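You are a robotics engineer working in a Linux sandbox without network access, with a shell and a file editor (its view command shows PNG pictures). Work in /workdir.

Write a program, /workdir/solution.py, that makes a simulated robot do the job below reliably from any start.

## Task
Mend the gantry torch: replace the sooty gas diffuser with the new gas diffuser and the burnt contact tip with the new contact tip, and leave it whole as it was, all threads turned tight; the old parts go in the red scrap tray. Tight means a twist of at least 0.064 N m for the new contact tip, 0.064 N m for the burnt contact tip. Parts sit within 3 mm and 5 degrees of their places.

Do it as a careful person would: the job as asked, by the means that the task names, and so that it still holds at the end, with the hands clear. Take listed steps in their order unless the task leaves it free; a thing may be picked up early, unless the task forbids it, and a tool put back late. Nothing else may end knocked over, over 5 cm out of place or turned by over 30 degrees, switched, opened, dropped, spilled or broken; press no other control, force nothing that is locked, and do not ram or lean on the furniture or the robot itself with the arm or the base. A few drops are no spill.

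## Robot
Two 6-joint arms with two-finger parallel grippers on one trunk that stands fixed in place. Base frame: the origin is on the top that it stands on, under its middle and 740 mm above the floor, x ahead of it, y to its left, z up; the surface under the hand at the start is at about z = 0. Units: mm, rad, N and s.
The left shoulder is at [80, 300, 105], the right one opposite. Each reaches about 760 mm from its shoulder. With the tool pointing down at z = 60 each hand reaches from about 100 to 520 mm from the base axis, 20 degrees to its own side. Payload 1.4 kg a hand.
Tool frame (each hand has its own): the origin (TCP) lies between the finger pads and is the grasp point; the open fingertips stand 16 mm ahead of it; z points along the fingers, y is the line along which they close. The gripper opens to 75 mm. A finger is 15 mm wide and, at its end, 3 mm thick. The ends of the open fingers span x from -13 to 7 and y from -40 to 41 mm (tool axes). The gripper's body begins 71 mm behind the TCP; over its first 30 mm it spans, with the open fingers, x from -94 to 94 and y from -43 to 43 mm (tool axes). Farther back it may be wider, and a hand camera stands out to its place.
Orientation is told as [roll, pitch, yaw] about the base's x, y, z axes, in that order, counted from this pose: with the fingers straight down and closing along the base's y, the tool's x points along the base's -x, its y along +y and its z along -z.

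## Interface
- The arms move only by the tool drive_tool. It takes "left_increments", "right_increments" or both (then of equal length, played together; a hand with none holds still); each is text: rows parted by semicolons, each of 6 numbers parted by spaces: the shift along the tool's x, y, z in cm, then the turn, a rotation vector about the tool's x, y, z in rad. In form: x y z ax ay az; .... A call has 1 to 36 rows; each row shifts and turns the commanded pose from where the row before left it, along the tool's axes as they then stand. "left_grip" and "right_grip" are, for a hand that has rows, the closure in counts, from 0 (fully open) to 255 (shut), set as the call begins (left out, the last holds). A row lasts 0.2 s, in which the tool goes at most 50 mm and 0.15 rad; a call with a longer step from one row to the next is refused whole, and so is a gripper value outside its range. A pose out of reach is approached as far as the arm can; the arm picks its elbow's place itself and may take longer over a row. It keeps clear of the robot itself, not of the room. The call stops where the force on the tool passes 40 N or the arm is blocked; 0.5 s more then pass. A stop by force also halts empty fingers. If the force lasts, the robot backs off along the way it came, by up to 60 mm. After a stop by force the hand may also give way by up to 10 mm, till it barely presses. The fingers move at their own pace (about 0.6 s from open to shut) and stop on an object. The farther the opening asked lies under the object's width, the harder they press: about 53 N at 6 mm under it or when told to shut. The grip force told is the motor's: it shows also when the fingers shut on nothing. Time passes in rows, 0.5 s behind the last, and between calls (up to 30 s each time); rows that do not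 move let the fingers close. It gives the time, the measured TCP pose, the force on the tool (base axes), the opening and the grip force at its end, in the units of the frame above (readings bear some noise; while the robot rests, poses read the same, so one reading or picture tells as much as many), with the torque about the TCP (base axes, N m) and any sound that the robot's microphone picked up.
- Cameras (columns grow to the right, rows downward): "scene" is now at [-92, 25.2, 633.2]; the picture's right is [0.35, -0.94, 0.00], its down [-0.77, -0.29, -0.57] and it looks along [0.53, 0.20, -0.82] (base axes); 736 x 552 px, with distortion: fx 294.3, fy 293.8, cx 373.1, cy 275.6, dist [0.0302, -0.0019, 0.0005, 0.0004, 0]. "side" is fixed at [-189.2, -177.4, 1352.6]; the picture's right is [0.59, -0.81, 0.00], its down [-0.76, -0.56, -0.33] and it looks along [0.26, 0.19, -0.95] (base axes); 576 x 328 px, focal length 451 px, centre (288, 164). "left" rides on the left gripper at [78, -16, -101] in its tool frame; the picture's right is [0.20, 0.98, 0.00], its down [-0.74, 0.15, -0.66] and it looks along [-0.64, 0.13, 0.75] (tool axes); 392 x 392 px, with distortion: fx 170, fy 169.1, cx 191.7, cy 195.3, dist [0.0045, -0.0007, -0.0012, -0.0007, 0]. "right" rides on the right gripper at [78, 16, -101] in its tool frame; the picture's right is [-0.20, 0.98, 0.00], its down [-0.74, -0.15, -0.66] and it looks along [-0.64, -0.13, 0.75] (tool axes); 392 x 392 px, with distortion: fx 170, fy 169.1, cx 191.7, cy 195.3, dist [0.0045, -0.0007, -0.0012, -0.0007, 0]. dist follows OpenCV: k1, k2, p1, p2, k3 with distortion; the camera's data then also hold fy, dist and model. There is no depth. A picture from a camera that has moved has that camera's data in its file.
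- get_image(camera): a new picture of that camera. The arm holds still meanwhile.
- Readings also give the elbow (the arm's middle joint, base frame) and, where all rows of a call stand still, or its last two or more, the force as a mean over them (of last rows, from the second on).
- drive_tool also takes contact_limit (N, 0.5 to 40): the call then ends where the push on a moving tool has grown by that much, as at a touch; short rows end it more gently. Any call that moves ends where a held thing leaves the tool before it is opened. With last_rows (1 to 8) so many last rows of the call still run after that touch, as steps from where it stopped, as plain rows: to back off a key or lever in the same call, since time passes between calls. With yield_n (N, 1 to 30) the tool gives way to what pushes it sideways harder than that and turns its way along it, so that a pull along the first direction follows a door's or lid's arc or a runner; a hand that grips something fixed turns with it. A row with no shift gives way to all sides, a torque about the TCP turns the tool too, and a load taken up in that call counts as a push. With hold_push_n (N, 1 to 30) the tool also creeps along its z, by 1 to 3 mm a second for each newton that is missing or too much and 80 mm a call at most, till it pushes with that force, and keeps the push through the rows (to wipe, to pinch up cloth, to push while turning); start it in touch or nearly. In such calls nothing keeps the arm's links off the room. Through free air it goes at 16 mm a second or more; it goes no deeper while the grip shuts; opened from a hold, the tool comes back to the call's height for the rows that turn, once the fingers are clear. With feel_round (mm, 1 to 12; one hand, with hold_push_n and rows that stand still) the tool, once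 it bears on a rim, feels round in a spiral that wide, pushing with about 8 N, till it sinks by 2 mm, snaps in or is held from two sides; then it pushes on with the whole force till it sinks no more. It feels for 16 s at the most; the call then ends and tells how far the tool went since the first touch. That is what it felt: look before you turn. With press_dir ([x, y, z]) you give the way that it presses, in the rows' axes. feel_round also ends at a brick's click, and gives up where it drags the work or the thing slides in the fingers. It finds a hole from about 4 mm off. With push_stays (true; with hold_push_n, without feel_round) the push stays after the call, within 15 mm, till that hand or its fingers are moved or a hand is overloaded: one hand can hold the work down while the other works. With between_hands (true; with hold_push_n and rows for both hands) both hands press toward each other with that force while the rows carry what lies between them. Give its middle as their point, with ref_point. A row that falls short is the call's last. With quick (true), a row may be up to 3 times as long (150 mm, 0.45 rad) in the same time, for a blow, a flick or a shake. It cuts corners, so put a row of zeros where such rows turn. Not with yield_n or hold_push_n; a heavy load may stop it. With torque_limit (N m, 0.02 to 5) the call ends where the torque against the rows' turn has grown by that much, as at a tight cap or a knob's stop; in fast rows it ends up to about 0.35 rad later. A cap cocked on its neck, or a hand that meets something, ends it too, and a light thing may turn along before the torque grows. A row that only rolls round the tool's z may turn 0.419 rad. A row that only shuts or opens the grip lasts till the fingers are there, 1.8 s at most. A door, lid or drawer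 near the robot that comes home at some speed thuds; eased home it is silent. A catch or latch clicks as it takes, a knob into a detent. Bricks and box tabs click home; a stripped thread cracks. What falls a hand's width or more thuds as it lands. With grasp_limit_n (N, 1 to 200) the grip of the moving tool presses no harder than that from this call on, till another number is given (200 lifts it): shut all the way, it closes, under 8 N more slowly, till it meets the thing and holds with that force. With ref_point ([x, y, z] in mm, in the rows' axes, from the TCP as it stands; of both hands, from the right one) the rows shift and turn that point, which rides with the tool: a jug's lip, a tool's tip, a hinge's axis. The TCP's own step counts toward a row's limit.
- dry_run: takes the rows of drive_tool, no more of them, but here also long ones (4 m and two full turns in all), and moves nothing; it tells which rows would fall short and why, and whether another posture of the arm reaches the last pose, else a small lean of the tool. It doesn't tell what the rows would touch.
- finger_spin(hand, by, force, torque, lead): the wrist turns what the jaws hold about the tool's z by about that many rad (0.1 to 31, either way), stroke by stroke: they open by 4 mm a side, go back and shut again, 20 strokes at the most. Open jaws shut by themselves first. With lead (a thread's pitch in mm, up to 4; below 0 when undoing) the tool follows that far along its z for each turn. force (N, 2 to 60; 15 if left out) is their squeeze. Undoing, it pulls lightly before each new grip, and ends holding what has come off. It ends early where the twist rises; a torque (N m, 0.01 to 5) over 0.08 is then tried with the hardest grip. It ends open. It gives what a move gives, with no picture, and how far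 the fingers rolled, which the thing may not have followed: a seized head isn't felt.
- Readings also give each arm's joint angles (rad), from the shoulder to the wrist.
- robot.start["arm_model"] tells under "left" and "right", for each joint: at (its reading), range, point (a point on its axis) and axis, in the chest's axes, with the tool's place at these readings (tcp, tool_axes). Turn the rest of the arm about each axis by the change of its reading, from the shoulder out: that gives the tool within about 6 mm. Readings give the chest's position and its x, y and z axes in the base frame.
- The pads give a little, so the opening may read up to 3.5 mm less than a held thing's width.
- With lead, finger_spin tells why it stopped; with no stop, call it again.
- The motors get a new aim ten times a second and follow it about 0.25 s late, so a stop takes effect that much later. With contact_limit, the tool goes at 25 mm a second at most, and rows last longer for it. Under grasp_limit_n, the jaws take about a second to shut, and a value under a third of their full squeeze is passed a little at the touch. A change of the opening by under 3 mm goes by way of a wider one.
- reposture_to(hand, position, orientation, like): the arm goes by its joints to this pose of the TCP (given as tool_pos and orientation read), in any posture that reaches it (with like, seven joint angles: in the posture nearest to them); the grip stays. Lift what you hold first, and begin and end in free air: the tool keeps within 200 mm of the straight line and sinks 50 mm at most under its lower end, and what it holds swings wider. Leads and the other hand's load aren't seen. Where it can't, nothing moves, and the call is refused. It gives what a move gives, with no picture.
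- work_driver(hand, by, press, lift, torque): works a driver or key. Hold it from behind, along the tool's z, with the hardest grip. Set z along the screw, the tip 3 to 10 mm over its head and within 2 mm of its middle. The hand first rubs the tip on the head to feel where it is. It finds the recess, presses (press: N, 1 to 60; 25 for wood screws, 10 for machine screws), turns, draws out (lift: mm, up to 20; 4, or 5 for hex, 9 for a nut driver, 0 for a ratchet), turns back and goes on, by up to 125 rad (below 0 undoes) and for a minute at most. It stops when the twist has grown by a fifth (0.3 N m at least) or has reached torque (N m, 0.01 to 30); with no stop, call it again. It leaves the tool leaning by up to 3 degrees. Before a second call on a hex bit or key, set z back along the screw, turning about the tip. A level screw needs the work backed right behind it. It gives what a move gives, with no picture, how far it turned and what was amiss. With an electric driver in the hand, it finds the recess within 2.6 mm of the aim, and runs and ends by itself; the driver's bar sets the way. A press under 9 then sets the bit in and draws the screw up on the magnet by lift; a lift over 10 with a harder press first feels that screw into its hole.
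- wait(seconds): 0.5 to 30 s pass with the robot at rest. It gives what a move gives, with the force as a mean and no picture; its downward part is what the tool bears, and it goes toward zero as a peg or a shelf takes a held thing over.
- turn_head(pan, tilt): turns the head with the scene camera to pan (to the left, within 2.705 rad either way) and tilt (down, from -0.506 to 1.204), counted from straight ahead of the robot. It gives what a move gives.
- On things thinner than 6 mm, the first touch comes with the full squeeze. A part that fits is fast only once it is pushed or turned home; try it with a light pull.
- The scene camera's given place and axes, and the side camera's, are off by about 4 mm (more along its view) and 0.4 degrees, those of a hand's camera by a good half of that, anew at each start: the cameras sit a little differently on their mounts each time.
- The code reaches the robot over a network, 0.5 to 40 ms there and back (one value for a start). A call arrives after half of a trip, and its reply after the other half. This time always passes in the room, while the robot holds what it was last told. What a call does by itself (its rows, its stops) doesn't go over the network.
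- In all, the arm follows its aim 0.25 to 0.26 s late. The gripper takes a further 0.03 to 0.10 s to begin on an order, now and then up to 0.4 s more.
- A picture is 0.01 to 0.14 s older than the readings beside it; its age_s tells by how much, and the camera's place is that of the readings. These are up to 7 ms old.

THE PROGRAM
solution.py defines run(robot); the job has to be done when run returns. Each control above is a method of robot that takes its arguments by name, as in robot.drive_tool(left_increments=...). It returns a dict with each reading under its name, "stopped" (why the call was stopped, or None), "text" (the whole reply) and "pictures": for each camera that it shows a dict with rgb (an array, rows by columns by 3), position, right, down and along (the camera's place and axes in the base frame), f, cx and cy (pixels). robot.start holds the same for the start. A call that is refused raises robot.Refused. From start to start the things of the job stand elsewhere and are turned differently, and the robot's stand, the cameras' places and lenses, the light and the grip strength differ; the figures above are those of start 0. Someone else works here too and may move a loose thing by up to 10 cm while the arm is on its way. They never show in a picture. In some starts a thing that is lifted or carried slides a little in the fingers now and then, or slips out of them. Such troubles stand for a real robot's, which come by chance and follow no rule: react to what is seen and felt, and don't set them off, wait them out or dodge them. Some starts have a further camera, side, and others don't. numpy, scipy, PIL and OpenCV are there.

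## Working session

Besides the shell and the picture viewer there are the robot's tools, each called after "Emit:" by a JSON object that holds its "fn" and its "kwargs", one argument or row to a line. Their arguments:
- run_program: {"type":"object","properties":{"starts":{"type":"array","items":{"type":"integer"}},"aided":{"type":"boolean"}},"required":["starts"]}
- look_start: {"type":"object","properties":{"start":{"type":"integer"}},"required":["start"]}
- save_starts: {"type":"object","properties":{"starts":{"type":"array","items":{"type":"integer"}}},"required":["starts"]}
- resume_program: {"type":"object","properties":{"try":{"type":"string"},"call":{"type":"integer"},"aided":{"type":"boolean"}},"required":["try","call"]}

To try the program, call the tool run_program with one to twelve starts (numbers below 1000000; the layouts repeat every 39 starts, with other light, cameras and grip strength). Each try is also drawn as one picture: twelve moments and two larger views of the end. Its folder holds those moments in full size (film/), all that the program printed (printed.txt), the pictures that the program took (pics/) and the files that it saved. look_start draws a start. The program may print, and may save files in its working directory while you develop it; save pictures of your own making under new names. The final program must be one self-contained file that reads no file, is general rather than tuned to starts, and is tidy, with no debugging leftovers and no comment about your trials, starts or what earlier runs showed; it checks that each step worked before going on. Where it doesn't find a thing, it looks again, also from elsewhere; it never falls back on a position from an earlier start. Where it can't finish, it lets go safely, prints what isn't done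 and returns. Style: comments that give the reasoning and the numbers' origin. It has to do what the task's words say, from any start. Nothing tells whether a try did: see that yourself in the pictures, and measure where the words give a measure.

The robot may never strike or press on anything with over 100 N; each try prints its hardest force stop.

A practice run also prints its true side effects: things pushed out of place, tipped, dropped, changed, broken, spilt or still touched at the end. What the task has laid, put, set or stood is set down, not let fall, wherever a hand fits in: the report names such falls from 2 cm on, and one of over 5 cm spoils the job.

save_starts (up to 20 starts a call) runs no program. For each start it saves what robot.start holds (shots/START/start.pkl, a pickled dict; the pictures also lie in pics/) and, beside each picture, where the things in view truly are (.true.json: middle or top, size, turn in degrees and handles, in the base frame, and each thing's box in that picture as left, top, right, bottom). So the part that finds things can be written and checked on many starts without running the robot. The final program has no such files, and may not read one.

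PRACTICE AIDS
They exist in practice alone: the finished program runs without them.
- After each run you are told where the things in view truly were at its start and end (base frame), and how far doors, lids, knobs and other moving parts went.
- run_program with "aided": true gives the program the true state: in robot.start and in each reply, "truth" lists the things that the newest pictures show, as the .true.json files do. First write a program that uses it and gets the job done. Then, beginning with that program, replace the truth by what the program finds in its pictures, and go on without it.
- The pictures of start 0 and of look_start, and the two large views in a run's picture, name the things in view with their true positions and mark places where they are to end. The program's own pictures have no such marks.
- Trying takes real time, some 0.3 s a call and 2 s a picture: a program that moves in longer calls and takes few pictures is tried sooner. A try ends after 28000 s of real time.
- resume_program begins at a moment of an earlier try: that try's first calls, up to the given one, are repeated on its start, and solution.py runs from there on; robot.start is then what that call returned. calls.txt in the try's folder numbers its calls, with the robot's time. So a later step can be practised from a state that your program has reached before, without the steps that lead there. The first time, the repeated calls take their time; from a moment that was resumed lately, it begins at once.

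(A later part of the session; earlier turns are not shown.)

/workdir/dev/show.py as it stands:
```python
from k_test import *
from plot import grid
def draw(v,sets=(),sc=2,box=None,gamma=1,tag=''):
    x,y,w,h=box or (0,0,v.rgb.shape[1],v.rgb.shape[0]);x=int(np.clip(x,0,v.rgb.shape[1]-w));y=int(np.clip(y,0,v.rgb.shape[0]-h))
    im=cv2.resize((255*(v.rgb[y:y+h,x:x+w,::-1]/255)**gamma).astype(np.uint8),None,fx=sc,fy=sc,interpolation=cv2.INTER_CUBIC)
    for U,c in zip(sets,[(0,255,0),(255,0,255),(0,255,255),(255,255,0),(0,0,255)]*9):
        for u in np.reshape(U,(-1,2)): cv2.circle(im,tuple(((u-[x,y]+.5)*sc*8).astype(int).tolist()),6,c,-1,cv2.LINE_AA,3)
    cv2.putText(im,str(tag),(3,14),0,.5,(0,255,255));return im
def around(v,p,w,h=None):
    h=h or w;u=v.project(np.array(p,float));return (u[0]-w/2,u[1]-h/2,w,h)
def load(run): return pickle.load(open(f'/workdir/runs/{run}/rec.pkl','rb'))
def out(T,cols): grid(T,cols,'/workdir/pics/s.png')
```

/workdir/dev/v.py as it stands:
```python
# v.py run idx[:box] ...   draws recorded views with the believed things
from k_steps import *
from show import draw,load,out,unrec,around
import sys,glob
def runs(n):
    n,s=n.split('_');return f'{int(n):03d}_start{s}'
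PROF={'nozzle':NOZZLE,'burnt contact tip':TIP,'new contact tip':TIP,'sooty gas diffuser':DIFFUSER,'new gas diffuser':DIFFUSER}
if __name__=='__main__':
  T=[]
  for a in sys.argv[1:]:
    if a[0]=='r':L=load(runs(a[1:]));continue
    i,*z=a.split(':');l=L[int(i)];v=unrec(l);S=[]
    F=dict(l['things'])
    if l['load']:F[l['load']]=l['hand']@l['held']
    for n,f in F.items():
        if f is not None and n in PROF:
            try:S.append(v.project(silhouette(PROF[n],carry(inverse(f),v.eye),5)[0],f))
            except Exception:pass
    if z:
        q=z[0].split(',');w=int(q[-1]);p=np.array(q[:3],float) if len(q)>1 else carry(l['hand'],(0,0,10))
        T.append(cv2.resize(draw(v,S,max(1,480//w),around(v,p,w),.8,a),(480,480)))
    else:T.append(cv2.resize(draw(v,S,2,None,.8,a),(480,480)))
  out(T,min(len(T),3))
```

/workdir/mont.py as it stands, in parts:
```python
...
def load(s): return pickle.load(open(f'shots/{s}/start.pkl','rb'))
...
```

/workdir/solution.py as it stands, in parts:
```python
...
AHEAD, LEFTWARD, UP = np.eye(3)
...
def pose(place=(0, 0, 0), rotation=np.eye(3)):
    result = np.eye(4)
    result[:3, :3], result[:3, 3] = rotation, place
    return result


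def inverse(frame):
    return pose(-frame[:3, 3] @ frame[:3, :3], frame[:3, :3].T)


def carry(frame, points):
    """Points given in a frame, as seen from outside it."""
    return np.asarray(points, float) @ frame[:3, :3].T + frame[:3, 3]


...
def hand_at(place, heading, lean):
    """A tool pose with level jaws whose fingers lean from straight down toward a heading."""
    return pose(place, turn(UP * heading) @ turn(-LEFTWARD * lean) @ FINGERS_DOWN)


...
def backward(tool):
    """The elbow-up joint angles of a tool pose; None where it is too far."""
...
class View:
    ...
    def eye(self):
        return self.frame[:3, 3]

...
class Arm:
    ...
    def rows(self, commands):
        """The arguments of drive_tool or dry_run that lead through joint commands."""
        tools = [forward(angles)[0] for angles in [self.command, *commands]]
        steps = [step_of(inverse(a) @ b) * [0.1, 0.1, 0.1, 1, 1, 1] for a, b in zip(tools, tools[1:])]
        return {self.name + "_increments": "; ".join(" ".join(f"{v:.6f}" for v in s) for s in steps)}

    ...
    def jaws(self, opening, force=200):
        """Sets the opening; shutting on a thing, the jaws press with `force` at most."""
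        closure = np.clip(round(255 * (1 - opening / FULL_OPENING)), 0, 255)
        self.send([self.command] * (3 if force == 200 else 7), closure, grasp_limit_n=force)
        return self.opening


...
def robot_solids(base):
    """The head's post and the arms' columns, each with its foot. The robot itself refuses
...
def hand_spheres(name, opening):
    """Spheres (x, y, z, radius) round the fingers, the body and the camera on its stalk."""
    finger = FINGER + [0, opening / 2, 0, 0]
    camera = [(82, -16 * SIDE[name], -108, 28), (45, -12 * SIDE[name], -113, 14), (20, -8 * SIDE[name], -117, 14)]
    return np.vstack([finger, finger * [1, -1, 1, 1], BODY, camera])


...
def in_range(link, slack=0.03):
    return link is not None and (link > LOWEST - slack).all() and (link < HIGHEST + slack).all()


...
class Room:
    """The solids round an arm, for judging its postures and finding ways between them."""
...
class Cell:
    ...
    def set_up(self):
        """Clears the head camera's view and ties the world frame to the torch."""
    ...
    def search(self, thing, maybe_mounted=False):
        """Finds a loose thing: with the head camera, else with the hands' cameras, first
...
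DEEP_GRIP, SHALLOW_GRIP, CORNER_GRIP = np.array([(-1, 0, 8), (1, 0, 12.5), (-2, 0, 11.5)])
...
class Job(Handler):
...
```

```bash
cd /workdir/dev; cat > probe_col.py <<'EOF'
# development only: where the robot begins to refuse poses near its column and post
from wrap import *
import re
def run(robot):
    j=Job(robot);j.set_up();a=j.arms[0];D=[]
    def sweep(centre,bearing,heading,lean,op,z,tag):
        rs=np.arange(230,60,-5.);out=np.array([np.cos(bearing),np.sin(bearing),0])
        H=[hand_at(centre+r*out+z*UP,heading,lean)@pose(-DEEP_GRIP) for r in rs]
        K=[(r,h,backward(inverse(a.shoulder_in_base)@h)) for r,h in zip(rs,H)];K=[k for k in K if in_range(k[2],0)]
        if len(K)<4:return
        try:t=robot.dry_run(**a.rows([k[2] for k in K]))['text']
        except robot.Refused:return
        m=re.search(r'fall short: row ([\d, ]+)',t);bad=[int(x)-1 for x in re.findall(r'\d+',m.group(1))] if m else []
        D.append(dict(tag=tag,bearing=bearing,heading=heading,lean=lean,op=a.opening,K=K,bad=bad,text=t[:300]))
    for op,z in (29,13),(20,20):
        a.jaws(op)
        for b in np.radians((-90,-50,0,45,80) if op==29 else(-70,-25,60)):
            for h in np.radians(np.arange(-120,121,15)):
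                for lean in -.5,-.3,-.15,0,.28,.56:sweep(np.array([60,-300,0.]),b,b+h,lean,op,z,'col')
    a.jaws(29)
    for b in np.radians((-80,-40,0)):
        for h in np.radians(np.arange(-30,211,30)):
            for lean in 0,.28,.56:sweep(np.zeros(3),b,h,lean,29,13,'post')
    pickle.dump(D,open('col.pkl','wb'));print(len(D));print(D[5]['text']);print(D[200]['text'])
EOF
printf "import sys\nsys.path.insert(0,'/workdir/dev')\nfrom probe_col import run\n" > ../solution.py
```

```text
(no output)
```

Emit:
{"fn": "run_program", "kwargs": {
  "starts": [160],
  "aided": true
}}

```text
start 160: the program ran to its end; ended at 31 s after 851 calls; force stops 0; side effects: none; picture: runs/057_start160/film.png
truly, at the start (base frame, mm): new gas diffuser middle [200.0, -356.0, 10.0], turned -46.0 degrees; new contact tip middle [169.0, -131.0, 6.0], turned -56.0 degrees; long copper nozzle middle [280.0, -140.0, 103.0], turned -90.0 degrees; scrap top [270.0, 160.0, 4.0], turned -90.0 degrees; red scrap tray middle [270.0, 160.0, 16.0], turned -90.0 degrees; leaflet middle [464.0, -97.0, 133.0], turned -94.0 degrees
truly, at the end (base frame, mm): new gas diffuser middle [200.0, -356.0, 10.0], turned -46.0 degrees; new contact tip middle [169.0, -131.0, 6.0], turned -56.0 degrees; long copper nozzle middle [280.0, -140.0, 103.0], turned -90.0 degrees; burnt contact tip middle [280.0, -140.0, 117.0], turned -90.0 degrees; scrap top [270.0, 160.0, 4.0], turned -90.0 degrees; red scrap tray middle [270.0, 160.0, 16.0], turned -90.0 degrees; leaflet middle [464.0, -97.0, 133.0], turned -94.0 degrees
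   0    0 sees scrap tray [ -7.6 301.5  16. ] up fit0.96 err False
   0    0 sees tip rack [  31.4 -220.9    8. ] up fit0.91 err False
   0    0 sees new contact tip [-109.8    8.6    5.5] lying-149 fit0.76 err False
   0    0 sees new gas diffuser [ -79.1 -217.5   10. ] up fit0.95 err False
   0    0 survey #0
840
right hand would fall short: row 19, 20, 21, 22, 23, 24, 25 (row 19: the arm would meet the robot's body; short by 6.0 mm and 0.0 rad; no clear posture reaches the last pose from here)
right hand would fall short: row 26, 27, 28, 29, 30, 31, 32, 33, 34 (row 26: the arm would meet the robot's body; short by 6.0 mm and 0.0 rad; no clear posture reaches the last pose from here)
```

```bash
cd /workdir/dev; cp solution_v4.py ../solution.py; cat > t35.py <<'EOF'
from k_steps import *
import pickle
D=pickle.load(open('../runs/057_start160/col.pkl','rb'))
S=robot_solids(np.eye(4));col=Room(None,[S[4],S[6],S[0],S[1],S[2]])
def gaps(h,op):
    s=hand_spheres('right',op);return col.gaps(np.c_[carry(h,s[:,:3]),s[:,3]])
if __name__=='__main__':
  for key in sorted({(d['tag'],round(d['op']/3),round(np.degrees(d['bearing']))) for d in D}):
    print(key)
    E=[d for d in D if (d['tag'],round(d['op']/3),round(np.degrees(d['bearing'])))==key]
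    hs=sorted({round(np.degrees(d['heading']-d['bearing'])) for d in E});print('     ',' '.join('%7d'%h for h in hs))
    for lean in sorted({d['lean'] for d in E}):
        row={}
        for d in E:
            if d['lean']!=lean:continue
            ok=[i for i in range(len(d['K'])) if i not in d['bad']]
            if not ok:t='none'
            else:
                i=ok[-1];r,h,_=d['K'][i];g=gaps(h,d['op']);t='%d%s%d'%(r,'/' if d['bad'] else '>',g[0] if key[0]=='col' else g[3])
            row[round(np.degrees(d['heading']-d['bearing']))]=t
        print('%5.2f'%lean,' '.join('%7s'%row.get(h,'') for h in hs))
EOF
python3 t35.py
```

```text
('col', 7, -70)
         -120    -105     -90     -75     -60     -45     -30     -15       0      15      30      45      60      75      90     105     120
-0.50  170/43  145/38  135/46  125/51  120/48  115/37  115/31  110/20  110/15   105/6   105/4   105/3   110/9  110/12  115/21  125/20   130/8
-0.30  165/39  140/31  135/39  130/47  125/45  120/28  115/11   115/0   125/2   130/2   130/3   120/0   110/0  115/16  120/25  125/17   130/8
-0.15  160/34  140/31  135/34  130/39  125/44  125/27   120/5 115/-14  140/-3   150/3   145/3  120/-8   115/3  120/25  125/25  125/16   130/8
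 0.00  150/25  140/31  130/27  125/27  130/39  125/24   125/2 130/-14  160/-1  160/-4   155/0 120/-11  120/10  125/27  130/27  125/17   130/9
 0.28          135/26  130/26  125/18  130/23  135/30   135/3  165/-4   200/9   195/3   175/1  125/-3  135/28  135/28  135/31  130/22        
 0.56                  150>46  125/16  130/12  140/16   145/8   185/0   220/9  230/20  210/22  145/11  145/27  145/36  150>46                
('col', 7, -25)
         -120    -105     -90     -75     -60     -45     -30     -15       0      15      30      45      60      75      90     105     120
-0.50  155/30  125/20  105/20   85/14    75/5   65>-7   70/-9   85/-2   100/6   105/6   105/4   105/3   100/0   90/-5   90/-1   100/0  115/-4
-0.30  155/30  125/17  105/11   95/16    80/5  70/-13  75/-20 100/-12   125/2   130/2   130/3   120/0  95/-12   90/-5    95/3   105/0   125/4
-0.15   125/4   115/7  110/10  105/16   95/17   85/-3  80/-23 115/-14  140/-3   150/3   145/3  120/-8  95/-11    95/5   100/1  105/-2   125/4
 0.00   120/1   110/3   110/7  110/13  105/15    95/4  85/-20 130/-14  160/-1   165/0   155/0 120/-11  100/-2   100/3   105/2   110/3   125/5
 0.28          105/-1   110/6   115/8  120/13  115/10  120/-3  165/-4   200/9   195/3   175/1  120/-6   115/8   110/3   105/1   110/3        
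 0.56                  150>46   115/7   125/7   130/6   125/0   185/0   210/0   210/0   190/5  160/18   120/2   110/2  150>46                
('col', 7, 60)
         -120    -105     -90     -75     -60     -45     -30     -15       0      15      30      45      60      75      90     105     120
-0.50   120/0   110/7  105/20  100/28   95/24   90/13   95/12    95/6  105/10   105/6   110/9  115/13  120/19  150/51    none    none    none
-0.30   125/4   115/8  110/16  105/24  100/23    95/6   95/-5  105/-8   125/2   130/2   130/3   120/0   120/9  125/25    none    none    none
-0.15   125/4  120/11  115/15  110/20  105/26    95/3 100/-10 115/-14  140/-3  145/-1   145/3  120/-8   120/8  125/29    none    none    none
 0.00   120/1  120/12  120/17  115/18  105/15   100/7 100/-13 130/-14  160/-1   165/0   155/0 120/-11  120/10  125/27    none    none    none
 0.28          125/17  130/26  125/18  125/18  115/10  120/-3  165/-4   200/9    none    none  125/-3  120/13  120/13    none    none        
 0.56                  150>46  140/31  140/22  135/11  185/32  225/33    none    none    none    none   120/2  120/12    none                
('col', 10, -90)
         -120    -105     -90     -75     -60     -45     -30     -15       0      15      30      45      60      75      90     105     120
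-0.50  160>34  150/42  140/48  130/52  125/52  120/41  115/30  110/19   105/9  110/10  115/12  120/16  125/22  130/30  140/45  145/38  160/34
-0.30  155/30  145/36  145/48  140/55  130/50  125/33  120/16   115/0   130/6   130/2   130/3   125/4  130/18  135/34  145/48  145/36  155/30
-0.15  155/30  145/36  145/44  140/49  135/52  130/31   125/9 120/-10   145/1   150/3   145/3   130/0  135/20  140/42  145/44  145/36  155/30
 0.00  155/30  145/36  145/41  145/47  140/49  135/32   125/2 135/-10   165/3   165/0   155/0   135/0  140/26  145/47  145/41  145/36  155/30
 0.28          145/36  140/36  145/38  150/43  150/42   145/9  165/-4   200/9   200/8   175/1  150/10  150/39  145/38  140/36  145/36        
 0.56                  150>46  150/40  160/42  160/36  160/16  205/15    none    none  215/26  160/18  160/42  150/40  150>46                
('col', 10, -50)
         -120    -105     -90     -75     -60     -45     -30     -15       0      15      30      45      60      75      90     105     120
-0.50  175/47  150/42  130/39  120/43  115/42  105/26  100/15    90/0   100/4   105/5   110/7   110/6   105/3   90/-8   90/-3   100/0  115/-4
-0.30  175/48  150/40  125/29  120/36  115/36  110/19   105/2  105/-8   130/6   135/7   130/3   120/0  100/-9   90/-5    95/2   105/0   120/0
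-0.15  170/43  145/36  125/25  115/25  115/35  110/14  110/-2 120/-10   145/1   150/3   145/3  125/-3  95/-11   100/9   100/1   110/2   125/4
 0.00  145/21  140/31  125/22  115/18  110/20  115/17  110/-7 135/-10   165/3   165/0   155/0  125/-7  100/-2   105/8   105/2   110/3   125/5
 0.28          125/17  120/16   115/8  120/13  115/10  120/-3  165/-4   200/9   200/8   175/1  120/-6   115/8   115/8  120/16  120/13        
 0.56                  150>46   115/7   125/7   130/6   135/4  175/-8   210/0    none  230/39  195/42  130/12  135/26  150>46                
('col', 10, 0)
         -120    -105     -90     -75     -60     -45     -30     -15       0      15      30      45      60      75      90     105     120
-0.50   130/8   110/7    95/8    80/7   65>-6  65>-11  70/-12   85/-4   100/4   105/5   110/7   110/6   105/3   90/-8   90/-3   110/7  140/17
-0.30   130/8   115/8  105/11    90/9    85/9  70/-14  80/-18  105/-8   130/6   135/7   130/3   120/0  100/-9   90/-5    95/2   105/0  135/12
-0.15   125/4   115/7  110/10  105/16   95/16   85/-3  85/-20 120/-10   145/1   150/3   145/3  125/-3  95/-11   100/9   100/1   110/2   125/4
 0.00   125/5   115/8   110/7  110/13  105/15    95/4 105/-11 135/-10   165/3   165/0   155/0  125/-7  100/-2   105/8   105/2   110/3   125/5
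 0.28           110/3   110/6   115/8  120/13  115/10  120/-3  165/-4   200/9   200/8   175/1  120/-6   115/8   110/3   110/6   110/3        
 0.56                  150>46   115/7   125/7   130/6  165/19  180/-4   210/0  205/-4  180/-2  150/13   120/2   110/2  150>46                
('col', 10, 45)
         -120    -105     -90     -75     -60     -45     -30     -15       0      15      30      45      60      75      90     105     120
-0.50   120/0   110/7    95/8    80/7   65>-6  65>-11  70/-12   85/-4   100/4   105/5   110/7   110/6   110/8  120/21  135/40    none    none
-0.30   125/4   115/8  105/11   95/13    85/9  70/-14  80/-18  105/-8   130/6   135/7   130/3   120/0   110/0  115/16  130/34    none    none
-0.15   125/4   115/7  110/10  105/16   95/16   85/-3  85/-20 120/-10   145/1   150/3   145/3  125/-3   110/0  115/21  130/30    none    none
 0.00   125/5   115/8   110/7  110/13  105/15    95/4 105/-11 135/-10   165/3   165/0   155/0  125/-7   105/0  115/18  125/22    none    none
 0.28           115/8  115/11   115/8  120/13  115/10  120/-3  165/-4   200/9   200/8   175/1  120/-6   115/8   110/3  120/16    none        
 0.56                  150>46  130/21   125/7   130/6  200/43    none    none    none    none   125/2   120/2   110/2  150>46                
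('col', 10, 80)
         -120    -105     -90     -75     -60     -45     -30     -15       0      15      30      45      60      75      90     105     120
-0.50  155/30  145/38  140/48  130/52  125/52  115/36  110/25  105/14  110/14 225/124    none    none    none    none    none    none    none
-0.30  150/25  145/36  140/43  135/50  125/45  120/28  115/11  110/-4   130/6  225/97    none  165/43    none    none    none    none    none
-0.15  150/26  145/36  145/44  140/49  135/52  125/27   120/5 120/-10   145/1   150/3    none   135/5  140/25    none    none    none    none
 0.00  150/25  145/36  145/41  145/47  140/49  130/28  120/-1 135/-10   165/3   165/0    none    none  145/30    none    none    none    none
 0.28          145/36  145/41  150/43  150/43  145/38   140/6  165/-4   200/9    none    none    none    none    none    none    none        
 0.56                  150/46  155/45  160/42  160/36  155/13    none    none    none    none    none    none    none    none                
('post', 10, -80)
           50      80     110     140     170     200     230     260     290
 0.00    none    none    none    none    none    none    none    none    none
 0.28            none    none    none    none    none    none    none    none
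 0.56                    none    none    none    none    none    none        
('post', 10, -40)
           10      40      70     100     130     160     190     220     250
 0.00 115/-31  75/-20    80/4   80/-7  100/-8  135/-4    none    none    none
 0.28 160/-14   85/-3   85/-3    none    none  110/-1    none    none        
 0.56  190>-4   115/9    95/3    none    none   75/-2    none    none        
('post', 10, 0)
          -30       0      30      60      90     120     150     180
 0.00   70/-6 105/-34  90/-32    80/6   80/-3   95/-3    none    none
 0.28   105>9 155/-15 125/-15   85/-3   80/-4  85/-12    none    none
 0.56  165>37 180/-11  95/-11   95/-2   80/-4   80/-8    none    none
```

```bash
cd /workdir/dev; python3 v.py r56_167 21 22 23
```

```text
(no output)
```

View /workdir/pics/s.png

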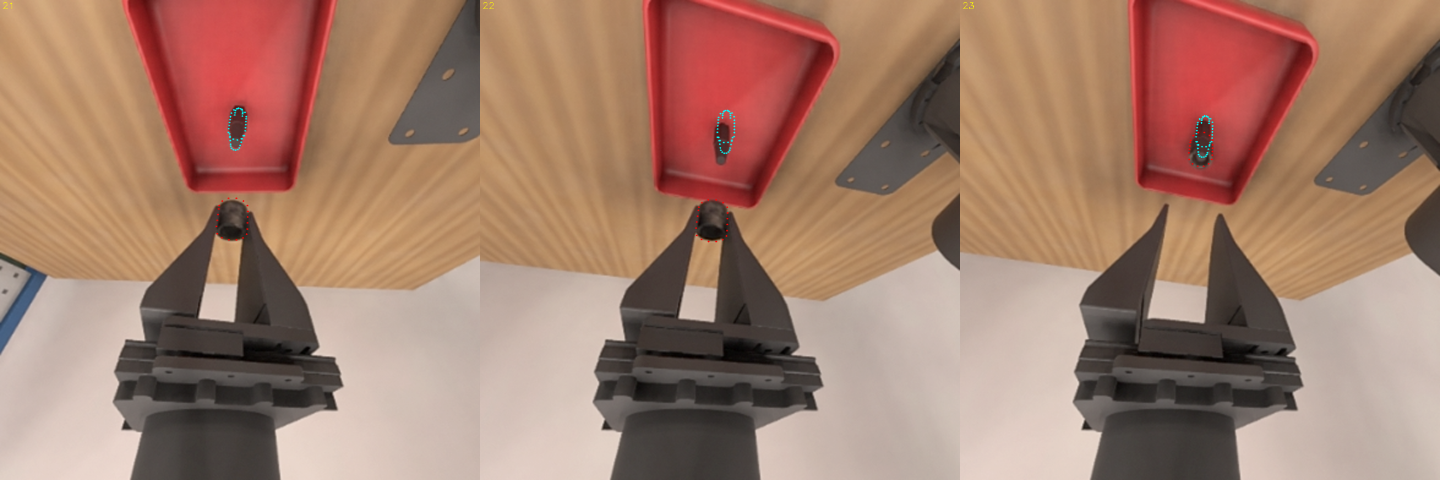

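```bash
cd /workdir/dev && ls -la && wc -l k_*.py && cmp ../solution.py solution_v4.py && echo same
```

```text
total 26364
drwxr-xr-x 3 agent agent     4096 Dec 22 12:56 .
drwxr-xr-x 7 agent agent     4096 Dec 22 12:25 ..
-rw-r--r-- 1 agent agent 14232514 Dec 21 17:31 L6.pkl
-rw-r--r-- 1 agent agent 11878004 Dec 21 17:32 L6b.pkl
drwxr-xr-x 2 agent agent     4096 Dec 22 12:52 __pycache__
-rw-r--r-- 1 agent agent     1071 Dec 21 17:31 ba0.py
-rw-r--r-- 1 agent agent     1415 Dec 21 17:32 ba1.py
-rw-r--r-- 1 agent agent     3409 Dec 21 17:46 ba2.py
-rw-r--r-- 1 agent agent      306 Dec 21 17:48 ba2g.py
-rw-r--r-- 1 agent agent     3861 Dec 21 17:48 ba3.py
-rw-r--r-- 1 agent agent     4769 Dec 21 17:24 base.py
-rw-r--r-- 1 agent agent      512 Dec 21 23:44 build.py
-rw-r--r-- 1 agent agent      775 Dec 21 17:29 cam.py
-rw-r--r-- 1 agent agent      473 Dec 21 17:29 crop.py
-rw-r--r-- 1 agent agent     4609 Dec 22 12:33 e.py
-rw-r--r-- 1 agent agent      212 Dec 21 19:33 ed.py
-rw-r--r-- 1 agent agent     2512 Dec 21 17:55 fing.py
-rw-r--r-- 1 agent agent     4453 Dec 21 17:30 fit0.py
-rw-r--r-- 1 agent agent      519 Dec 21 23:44 head.txt
-rw-r--r-- 1 agent agent    13562 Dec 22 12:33 k_arm.py
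-rw-r--r-- 1 agent agent    16640 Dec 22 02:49 k_cell.py
-rw-r--r-- 1 agent agent    17468 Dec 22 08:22 k_find.py
-rw-r--r-- 1 agent agent     5231 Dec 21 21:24 k_geom.py
-rw-r--r-- 1 agent agent    15714 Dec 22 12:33 k_job.py
-rw-r--r-- 1 agent agent     9258 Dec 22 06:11 k_room.py
-rw-r--r-- 1 agent agent    19775 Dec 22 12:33 k_steps.py
-rw-r--r-- 1 agent agent     2839 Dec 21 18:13 k_test.py
-rw-r--r-- 1 agent agent    14446 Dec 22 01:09 k_vis.py
-rw-r--r-- 1 agent agent     1507 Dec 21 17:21 kin0.py
-rwxr-xr-x 1 agent agent      315 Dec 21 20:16 lg
-rw-r--r-- 1 agent agent     1110 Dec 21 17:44 play.py
-rw-r--r-- 1 agent agent     1131 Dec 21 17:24 plot.py
-rw-r--r-- 1 agent agent     1429 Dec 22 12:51 probe_col.py
-rw-r--r-- 1 agent agent     1165 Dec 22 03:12 probe_drop.py
-rw-r--r-- 1 agent agent      654 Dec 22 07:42 probe_fuzz.py
-rw-r--r-- 1 agent agent     1473 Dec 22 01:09 probe_hide.py
-rw-r--r-- 1 agent agent     1262 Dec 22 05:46 probe_k.py
-rw-r--r-- 1 agent agent     1649 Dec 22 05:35 probe_press.py
-rw-r--r-- 1 agent agent     1175 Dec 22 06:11 probe_pull.py
-rw-r--r-- 1 agent agent     1251 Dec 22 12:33 probe_sites.py
-rw-r--r-- 1 agent agent      610 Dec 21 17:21 sheet.py
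-rw-r--r-- 1 agent agent      850 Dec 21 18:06 show.py
-rw-r--r-- 1 agent agent      993 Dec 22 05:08 sm.py
-rw-r--r-- 1 agent agent       66 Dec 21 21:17 sol_wrap.py
-rw-r--r-- 1 agent agent   104968 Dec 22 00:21 solution_v1.py
-rw-r--r-- 1 agent agent   105969 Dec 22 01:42 solution_v2.py
-rw-r--r-- 1 agent agent   108107 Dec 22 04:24 solution_v3.py
-rw-r--r-- 1 agent agent   110542 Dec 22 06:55 solution_v4.py
-rw-r--r-- 1 agent agent     1132 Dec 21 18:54 t1.py
-rw-r--r-- 1 agent agent     2795 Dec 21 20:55 t10.py
-rw-r--r-- 1 agent agent      558 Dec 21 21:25 t11.py
-rw-r--r-- 1 agent agent      355 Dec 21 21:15 t12.py
-rw-r--r-- 1 agent agent     1126 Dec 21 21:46 t13.py
-rw-r--r-- 1 agent agent     1490 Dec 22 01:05 t14.py
-rw-r--r-- 1 agent agent      812 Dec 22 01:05 t15.py
-rw-r--r-- 1 agent agent      853 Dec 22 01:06 t16.py
-rw-r--r-- 1 agent agent      901 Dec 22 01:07 t17.py
-rw-r--r-- 1 agent agent      691 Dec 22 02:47 t18.py
-rw-r--r-- 1 agent agent      492 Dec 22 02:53 t19.py
-rw-r--r-- 1 agent agent     1555 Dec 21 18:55 t2.py
-rw-r--r-- 1 agent agent     1185 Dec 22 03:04 t20.py
-rw-r--r-- 1 agent agent      602 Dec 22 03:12 t21.py
-rw-r--r-- 1 agent agent      787 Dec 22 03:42 t22.py
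-rw-r--r-- 1 agent agent     1477 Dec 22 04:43 t23.py
-rw-r--r-- 1 agent agent     1093 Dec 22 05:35 t24.py
-rw-r--r-- 1 agent agent      412 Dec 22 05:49 t25.py
-rw-r--r-- 1 agent agent     1281 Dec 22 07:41 t26.py
-rw-r--r-- 1 agent agent      721 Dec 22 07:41 t27.py
-rw-r--r-- 1 agent agent      452 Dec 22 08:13 t28.py
-rw-r--r-- 1 agent agent     3944 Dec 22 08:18 t29.py
-rw-r--r-- 1 agent agent      745 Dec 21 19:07 t3.py
-rw-r--r-- 1 agent agent      745 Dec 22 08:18 t30.py
-rw-r--r-- 1 agent agent      315 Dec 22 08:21 t31.py
-rw-r--r-- 1 agent agent     1268 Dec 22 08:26 t32.py
-rw-r--r-- 1 agent agent      323 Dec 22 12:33 t33.py
-rw-r--r-- 1 agent agent      607 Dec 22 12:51 t34.py
-rw-r--r-- 1 agent agent     1103 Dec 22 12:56 t35.py
-rw-r--r-- 1 agent agent      515 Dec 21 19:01 t4.py
-rw-r--r-- 1 agent agent     1437 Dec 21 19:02 t5.py
-rw-r--r-- 1 agent agent     1422 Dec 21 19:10 t6.py
-rw-r--r-- 1 agent agent     2572 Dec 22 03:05 t7.py
-rw-r--r-- 1 agent agent      648 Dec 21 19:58 t8.py
-rw-r--r-- 1 agent agent      378 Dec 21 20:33 t9.py
-rw-r--r-- 1 agent agent     1048 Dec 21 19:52 v.py
-rw-r--r-- 1 agent agent     6518 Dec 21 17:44 vis.py
-rw-r--r-- 1 agent agent     5912 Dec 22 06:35 wrap.py
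-rw-r--r-- 1 agent agent     2131 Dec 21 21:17 x1.py
   264 k_arm.py
   301 k_cell.py
   346 k_find.py
   155 k_geom.py
   296 k_job.py
   176 k_room.py
   404 k_steps.py
    43 k_test.py
   292 k_vis.py
  2277 total
same
```

```bash
cd /workdir/dev && cat k_job.py
```

```text
from k_cell import *

# ---------------------------------------------------------------------------
# Handling the parts
# ---------------------------------------------------------------------------

# Where a part's axis crosses the pads (tool frame). A lying tip is too thin for the deep grip;
# the corner grip is for one that stands close against something.
DEEP_GRIP, SHALLOW_GRIP, CORNER_GRIP = np.array([(-1, 0, 8), (1, 0, 12.5), (-2, 0, 11.5)])
# The fingers' angle to the part's axis, best first. A lean of 0.28 keeps the wrist off its
# limit. A lying part is held slantwise, so that the hand is still above it once it is upright.
UPRIGHT_LEANS = (0.28, 0.42, 0.15, 0.56, 0.7, 0.85, 1.0)
CORNER_LEANS = (0.72, 0.85)  # from 0.7 on, the fingers' slanting edge stays behind their tips
RAISING_LEANS = (1.05, 1.2, 1.35)
LYING_LEANS = (-1.3, 1.85, -1.1, 2.0, 2.15, 1.35, 2.3)
BACKINGS = (0, 0.5, 1.7)  # ways off the bench: so far back along the fingers for each step straight up
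SLACKS = (9, 3)  # mm; friction's lead puts the command up to 8 mm beyond the hand
GRIP_FORCE = 30  # N; the nozzle's O-rings take 12 N to pull

Way = namedtuple("Way", "cost spin hand hover")
Plan = namedtuple("Plan", "cost arm held opening way arc", defaults=[()])


class Replan(Trouble):
    """A closer look has shown a thing to lie otherwise; its new place is known."""


def about_axis(angle):
    return pose(rotation=turn(UP * angle))


def grips_on(part, leans, point=DEEP_GRIP):
    """A part's poses in the tool frame."""
    return [inverse(hand_at(part.grip * UP, 0, lean) @ pose(-point)) for lean in leans]


class Handler(Cell):
    def ways(self, room, part, frame, held, opening, twist=0.0, empty=False):
        """The ways to hold a part at `frame`, spun about its axis, each with a hover pose to
        come from; cheapest first. With `twist`, the hand must be free to turn that much more;
        with `empty`, it comes and goes without the part."""
        shut = hand_spheres(room.arm.name, part.width)
        both = np.vstack([shut, hand_spheres(room.arm.name, opening)])
        on_torch = frame[2, 3] > 50
        # Where the part already lies, it can't be in the way of anything.
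        counts = [not on_torch and (frame is not part.frame or room.gaps(sphere[None]).min() > 0)
                  for sphere in part.spheres(frame)]
        spheres = np.vstack([both, part.spheres(held)[counts]])
        ways = []
        for spin in HEADINGS:
            hand = frame @ about_axis(spin) @ inverse(held)
            if abs(hand[2, 1]) > 0.12:  # the jaws stay level
                continue
            # A part that has slid deep between the fingers can be let go a little above its place.
            cost = room.cost(hand if on_torch or frame is part.frame else raised(hand, 3), spheres)
            if twist and np.isfinite(cost):
                cost += 0.3 * room.cost(about_axis(twist) @ hand, spheres)
            if not np.isfinite(cost):
                continue
            if on_torch:  # straight up, till the part and the open fingers are clear of the rest
                exits = [(0.0, UP * (97 if part is self.nozzle and not empty else 48))]
            else:  # straight up, or back along the fingers and up
                exits = [(back + (75 - length) / 5, length * unit(UP - back * hand[:3, 2]))
                         for back in BACKINGS for length in (75, 50)]
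            best = np.inf, None
            for extra, away in exits:
                if extra < best[0]:
                    extra += np.mean([room.cost(pose(share * away) @ hand, spheres) for share in (0.25, 0.55, 1)])
                    best = min(best, (extra, away), key=lambda entry: entry[0])
            if best[1] is not None:
                ways.append(Way(cost + best[0], spin, hand, pose(best[1]) @ hand))
        return sorted(ways, key=lambda way: way.cost)

    def plans(self, part, grips, goals, twist=0.0):
        """The ways to take a part so that it can be brought to one of goals(arm), cheapest first."""
        plans, rooms = [], [self.room(arm, part) for arm in self.arms]
        for rank, held in enumerate(grips):
            for room in rooms:
                for opening, narrow in (part.width + 18, 0), (part.width + 9, 6):
                    picks = self.ways(room, part, part.frame, held, opening)
                    if picks:
                        break
                places = picks and next(filter(None, (self.ways(room, part, goal, held, part.width + 10, twist)
                                                      for goal in goals(room.arm))), None)
                for pick in picks if places else ():
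                    # The nozzle is to keep its turn, so it wants the same spin at both ends.
                    place = min(way.cost + 15 * (part is self.nozzle and way.spin != pick.spin) for way in places)
                    blind = (20 * sum(room.hides(part.centre, hand) for hand in (pick.hover, pick.hand))
                             + 7 * (not room.shows_plate(pick.hover)))
                    plans.append(Plan(pick.cost + place + narrow + blind * (not part.mounted) + 4 * rank,
                                      room.arm, held, opening, pick))
            if rank and len(plans) > 3 and min(plan.cost for plan in plans) < 4 * rank + 16:
                break
        return sorted(plans, key=lambda plan: plan.cost)

    def approach(self, part, plans):
        """Brings an open hand to the hover pose of the first plan that the robot allows."""
        for slack, plan in product(SLACKS, plans[:15]):
            if any(arm is not plan.arm and not is_parked(arm) for arm in self.arms):
                self.park()
            if abs(plan.arm.opening - plan.opening) > 2:
                plan.arm.jaws(plan.opening)
            if self.travel(plan.arm, plan.way.hover, *plan.arc[::-1], plan.way.hand, slack=slack):
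                return plan
        raise Trouble(f"no hand gets at the {part.name}")

    def shut_on(self, arm, part, force=GRIP_FORCE):
        arm.jaws(0, force)
        self.check_grip(arm, part)

    def check_grip(self, arm, part):
        if not arm.holds(part):
            raise Trouble(f"the {part.name} is not in the fingers")

    def lift(self, arm, part, hover, stride=12.0):
        """Takes a gripped part away; from here on it counts as the arm's load."""
        held = inverse(arm.hand) @ part.frame
        # The pads have centred it and set it parallel to themselves.
        axis = unit(held[:3, 2] * [1, 0, 1])
        arm.held = pose(carry(held, part.grip * UP) * [1, 0, 1] - part.grip * axis,
                        np.c_[np.cross(LEFTWARD, axis), LEFTWARD, axis])
        arm.load, part.frame, part.mounted = part, None, False
        self.taken_from = heading_of(arm.hand)
        arm.move(hover, stride=stride, free=False)
        self.check_grip(arm, part)

    def measure_load(self, arm, view):
        """Fits the held part's place between the pads. It may have slid farther than one fit
        reaches, so fits start from several places along its axis. The nozzle's O-rings may also
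        have tilted it; a picture tells that to some 0.05 rad, so it is believed from 0.09 rad on."""
        part, before = arm.load, arm.hand @ arm.held
        fits = [part.fit_outline(view, arm, before @ pose(slid * UP), (0.7, 0.4, 2.5, 0.005, 0.005))
                for slid in (0, -4, -8, -12, 4)]
        merits = [agreeing * (0.2 + self.share_seen(view, part, frame)) for frame, agreeing in fits]
        frame, agreeing = fits[np.argmax(merits * np.array([1.25, 1, 1, 1, 1]))]
        if part is self.nozzle:
            tilted, more = part.fit_outline(view, arm, frame, (1.0, 0.4, 3.0, 0.005, 0.1))
            if norm(tilted[:3, 2] - before[:3, 2]) > 0.09:
                frame, agreeing = tilted, more
        self.fitted = step_of(inverse(before) @ frame), agreeing  # dev
        if agreeing > 15:
            arm.held = inverse(arm.hand) @ frame

    def pick_up(self, part, plans):
        """Takes a loose part. It is looked for again from the hover pose and from just above it,
        since only there the arm's errors cancel, and since someone may have moved it."""
        plan = self.approach(part, plans)
        arm, planned = plan.arm, part.frame
        away = plan.way.hover[:3, 3] - plan.way.hand[:3, 3]
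        near = np.clip((part.length - part.grip + 16 if part.standing else 30) / away[2], 0.35, 0.8)

        def aim():
            change = part.frame @ inverse(planned)
            if norm(part.centre - carry(planned, part.middle)) > 20 or norm(turn_of(change[:3, :3])) > 0.4:
                raise Replan(f"the {part.name} lies otherwise than it seemed")
            return change @ plan.way.hand

        def insist(there):
            if not there:
                part.refuted.append(part.centre)
                part.frame = None
                raise Trouble(f"the {part.name} is no longer there")

        insist(self.sees(self.look(arm), part, arm))
        arm.move(pose(near * away) @ aim(), stride=10.0)
        view = self.look(arm)
        if unit(view.eye - part.centre)[2] > STEEP_SIGHT:
            self.sees(view, part, arm)
        insist(self.share_seen(view, part, part.frame) > 0.1)  # the fingers may hide most of it
        # At a lying part the fingertips end on the bench, and stick there; so they are trimmed above it.
        hand, short = aim(), 0 if part.standing else 5
        arm.move(pose(short * away / away[2]) @ hand, stride=10.0)
        arm.settle(raised(hand, short), 0.8, carry(plan.held, part.grip * UP), height=1.0)
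        if short:
            arm.move(hand, stride=3.0, free=False)
        self.shut_on(arm, part)
        self.lift(arm, part, pose(away) @ arm.hand)
        return arm

    def take_off(self, part, plans):
        """Pulls the nozzle or a diffuser off the torch."""
        plan = self.approach(part, plans)
        arm, way = plan.arm, plan.way
        self.look(arm)
        self.grip_on_torch(arm, part, way.hand, plan.held)
        self.lift(arm, part, way.hover)
        if arm.hand[2, 3] < way.hover[2, 3] - 8:
            raise Trouble(f"the {part.name} does not come off")
        return arm

    def grip_on_torch(self, arm, part, hand, held, force=GRIP_FORCE):
        arm.move(hand, stride=10.0)
        arm.settle(hand, 0.7, carry(held, part.grip * UP))
        try:
            self.shut_on(arm, part, force)
        except Trouble:
            part.mounted, part.frame = False, None
            raise

    def bring(self, arm, goals, twist=0.0, count=1):
        """Carries the load to hover over one of the goal frames; gives the frame, the way and a view."""
        part, room = arm.load, self.room(arm)
        goals = iter(goals)
        while True:
            batch = [goal for _, goal in zip(range(count), goals)]
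            if not batch:
                raise Trouble(f"the {part.name} can't be brought to its place")
            options = [(way.cost + 15 * (part is self.nozzle and abs(wrapped(way.spin - self.taken_from)) > 0.15), goal, way)
                       for goal in batch for way in self.ways(room, part, goal, arm.held, part.width + 10, twist)]
            for slack, (_, goal, way) in product(SLACKS, sorted(options, key=lambda option: option[0])[:8]):
                if self.travel(arm, way.hover, way.hand, slack=slack):
                    self.check_grip(arm, part)
                    view = self.look(arm)
                    self.measure_load(arm, view)
                    return goal, way, view

    def let_go(self, arm, part, away):
        """Lets the joints' push fall off, opens and withdraws."""
        arm.load = None
        arm.follow([arm.link], free=False)
        arm.jaws(part.width + 13)
        arm.move(pose(away) @ arm.hand, stride=12.0)

    def set_down(self, arm, goal, way):
        """Lowers the load onto a level. The aim lies 3 mm deeper, for the arm's errors; the
        soft joints make a light touch of it."""
        part = arm.load
        hand = goal @ about_axis(way.spin) @ inverse(arm.held)
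        arm.move(raised(hand, 12), stride=12.0)
        arm.move(raised(hand, -3), stride=4.0, free=False)
        self.check_grip(arm, part)
        part.frame, part.votes = pose((arm.hand @ arm.held)[:3, 3] * FLAT + goal[2, 3] * UP, goal[:3, :3]), 0
        self.let_go(arm, part, way.hover[:3, 3] - way.hand[:3, 3])

    def spots_for(self, arm, part, postures, count=6):
        for spot in self.free_spots(arm, part)[:3 * count:3]:
            for posture in postures:
                yield pose(spot - carry(posture, part.middle) * FLAT) @ posture

    def put_aside(self, arm):
        part = arm.load
        self.set_down(arm, *self.bring(arm, self.spots_for(arm, part, part.postures[:1] + part.postures[1::3]))[:2])

    def stages(self, part, grips, goals, twist):
        """Frames on open bench from which a part can go straight to its goal, best first."""
        now, scored = part.frame, []
        postures = part.postures[:1] if part.standing else part.postures[1::3]
        for frame in [frame for arm in self.arms for frame in self.spots_for(arm, part, postures, 2)]:
            part.frame = frame
            scored += [(plan.cost, frame) for plan in self.plans(part, grips[:3], goals, twist)[:1]]
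        part.frame = now
        return [frame for _, frame in sorted(scored, key=lambda entry: entry[0])]

    def fetch(self, part, goals, upright=True, twist=0.0):
        """Gets a loose part into a hand that can bring it to one of goals(arm). Where no grip
        suits both places, the part is first laid out on open bench."""
        for _ in range(5):
            self.park()
            if part.standing:
                grips = level = grips_on(part, UPRIGHT_LEANS) + grips_on(part, CORNER_LEANS, CORNER_GRIP)
            else:
                point = DEEP_GRIP if part.width > 15 else SHALLOW_GRIP
                level = grips_on(part, LYING_LEANS, point)
                grips = grips_on(part, RAISING_LEANS, point) if upright else level
            try:
                plans = self.plans(part, grips, goals, twist)
                if plans:
                    return self.pick_up(part, plans)
                stages = self.stages(part, grips, goals, twist)
                plans = self.plans(part, level, lambda arm: stages)
                if not plans:  # perhaps it lies otherwise than it seemed
                    if not self.confirm(part, []):
                        self.search(part)
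                    continue
                arm = self.pick_up(part, plans)
                self.set_down(arm, *self.bring(arm, stages, count=8)[:2])
            except Replan:
                self.rise()
        raise Trouble(f"no good grip on the {part.name} is found")

    def rise(self):
        """Takes any hand that is down among things straight up; where the robot's own body is in
        the way of that, back along the fingers and up."""
        for arm in self.arms:
            if not (is_parked(arm) and arm.in_step):
                hand = arm.hand
                over_torch = norm(hand[:2, 3]) < 40
                top = (222 if arm.load is self.nozzle else 175) if over_torch else 95
                ways = [UP - back * hand[:3, 2] for back in BACKINGS[:1 if over_torch else None]]
                for height, way in product(np.arange(top - hand[2, 3], 5, -15), ways):
                    path = arm.line(hand, pose(way * height / way[2]) @ hand, stride=12.0)
                    if in_range(path[-1]) and arm.allows(path, []):
                        arm.follow(path, free=False)
                        break
                if not arm.in_step:
                    arm.get_in_step()
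```

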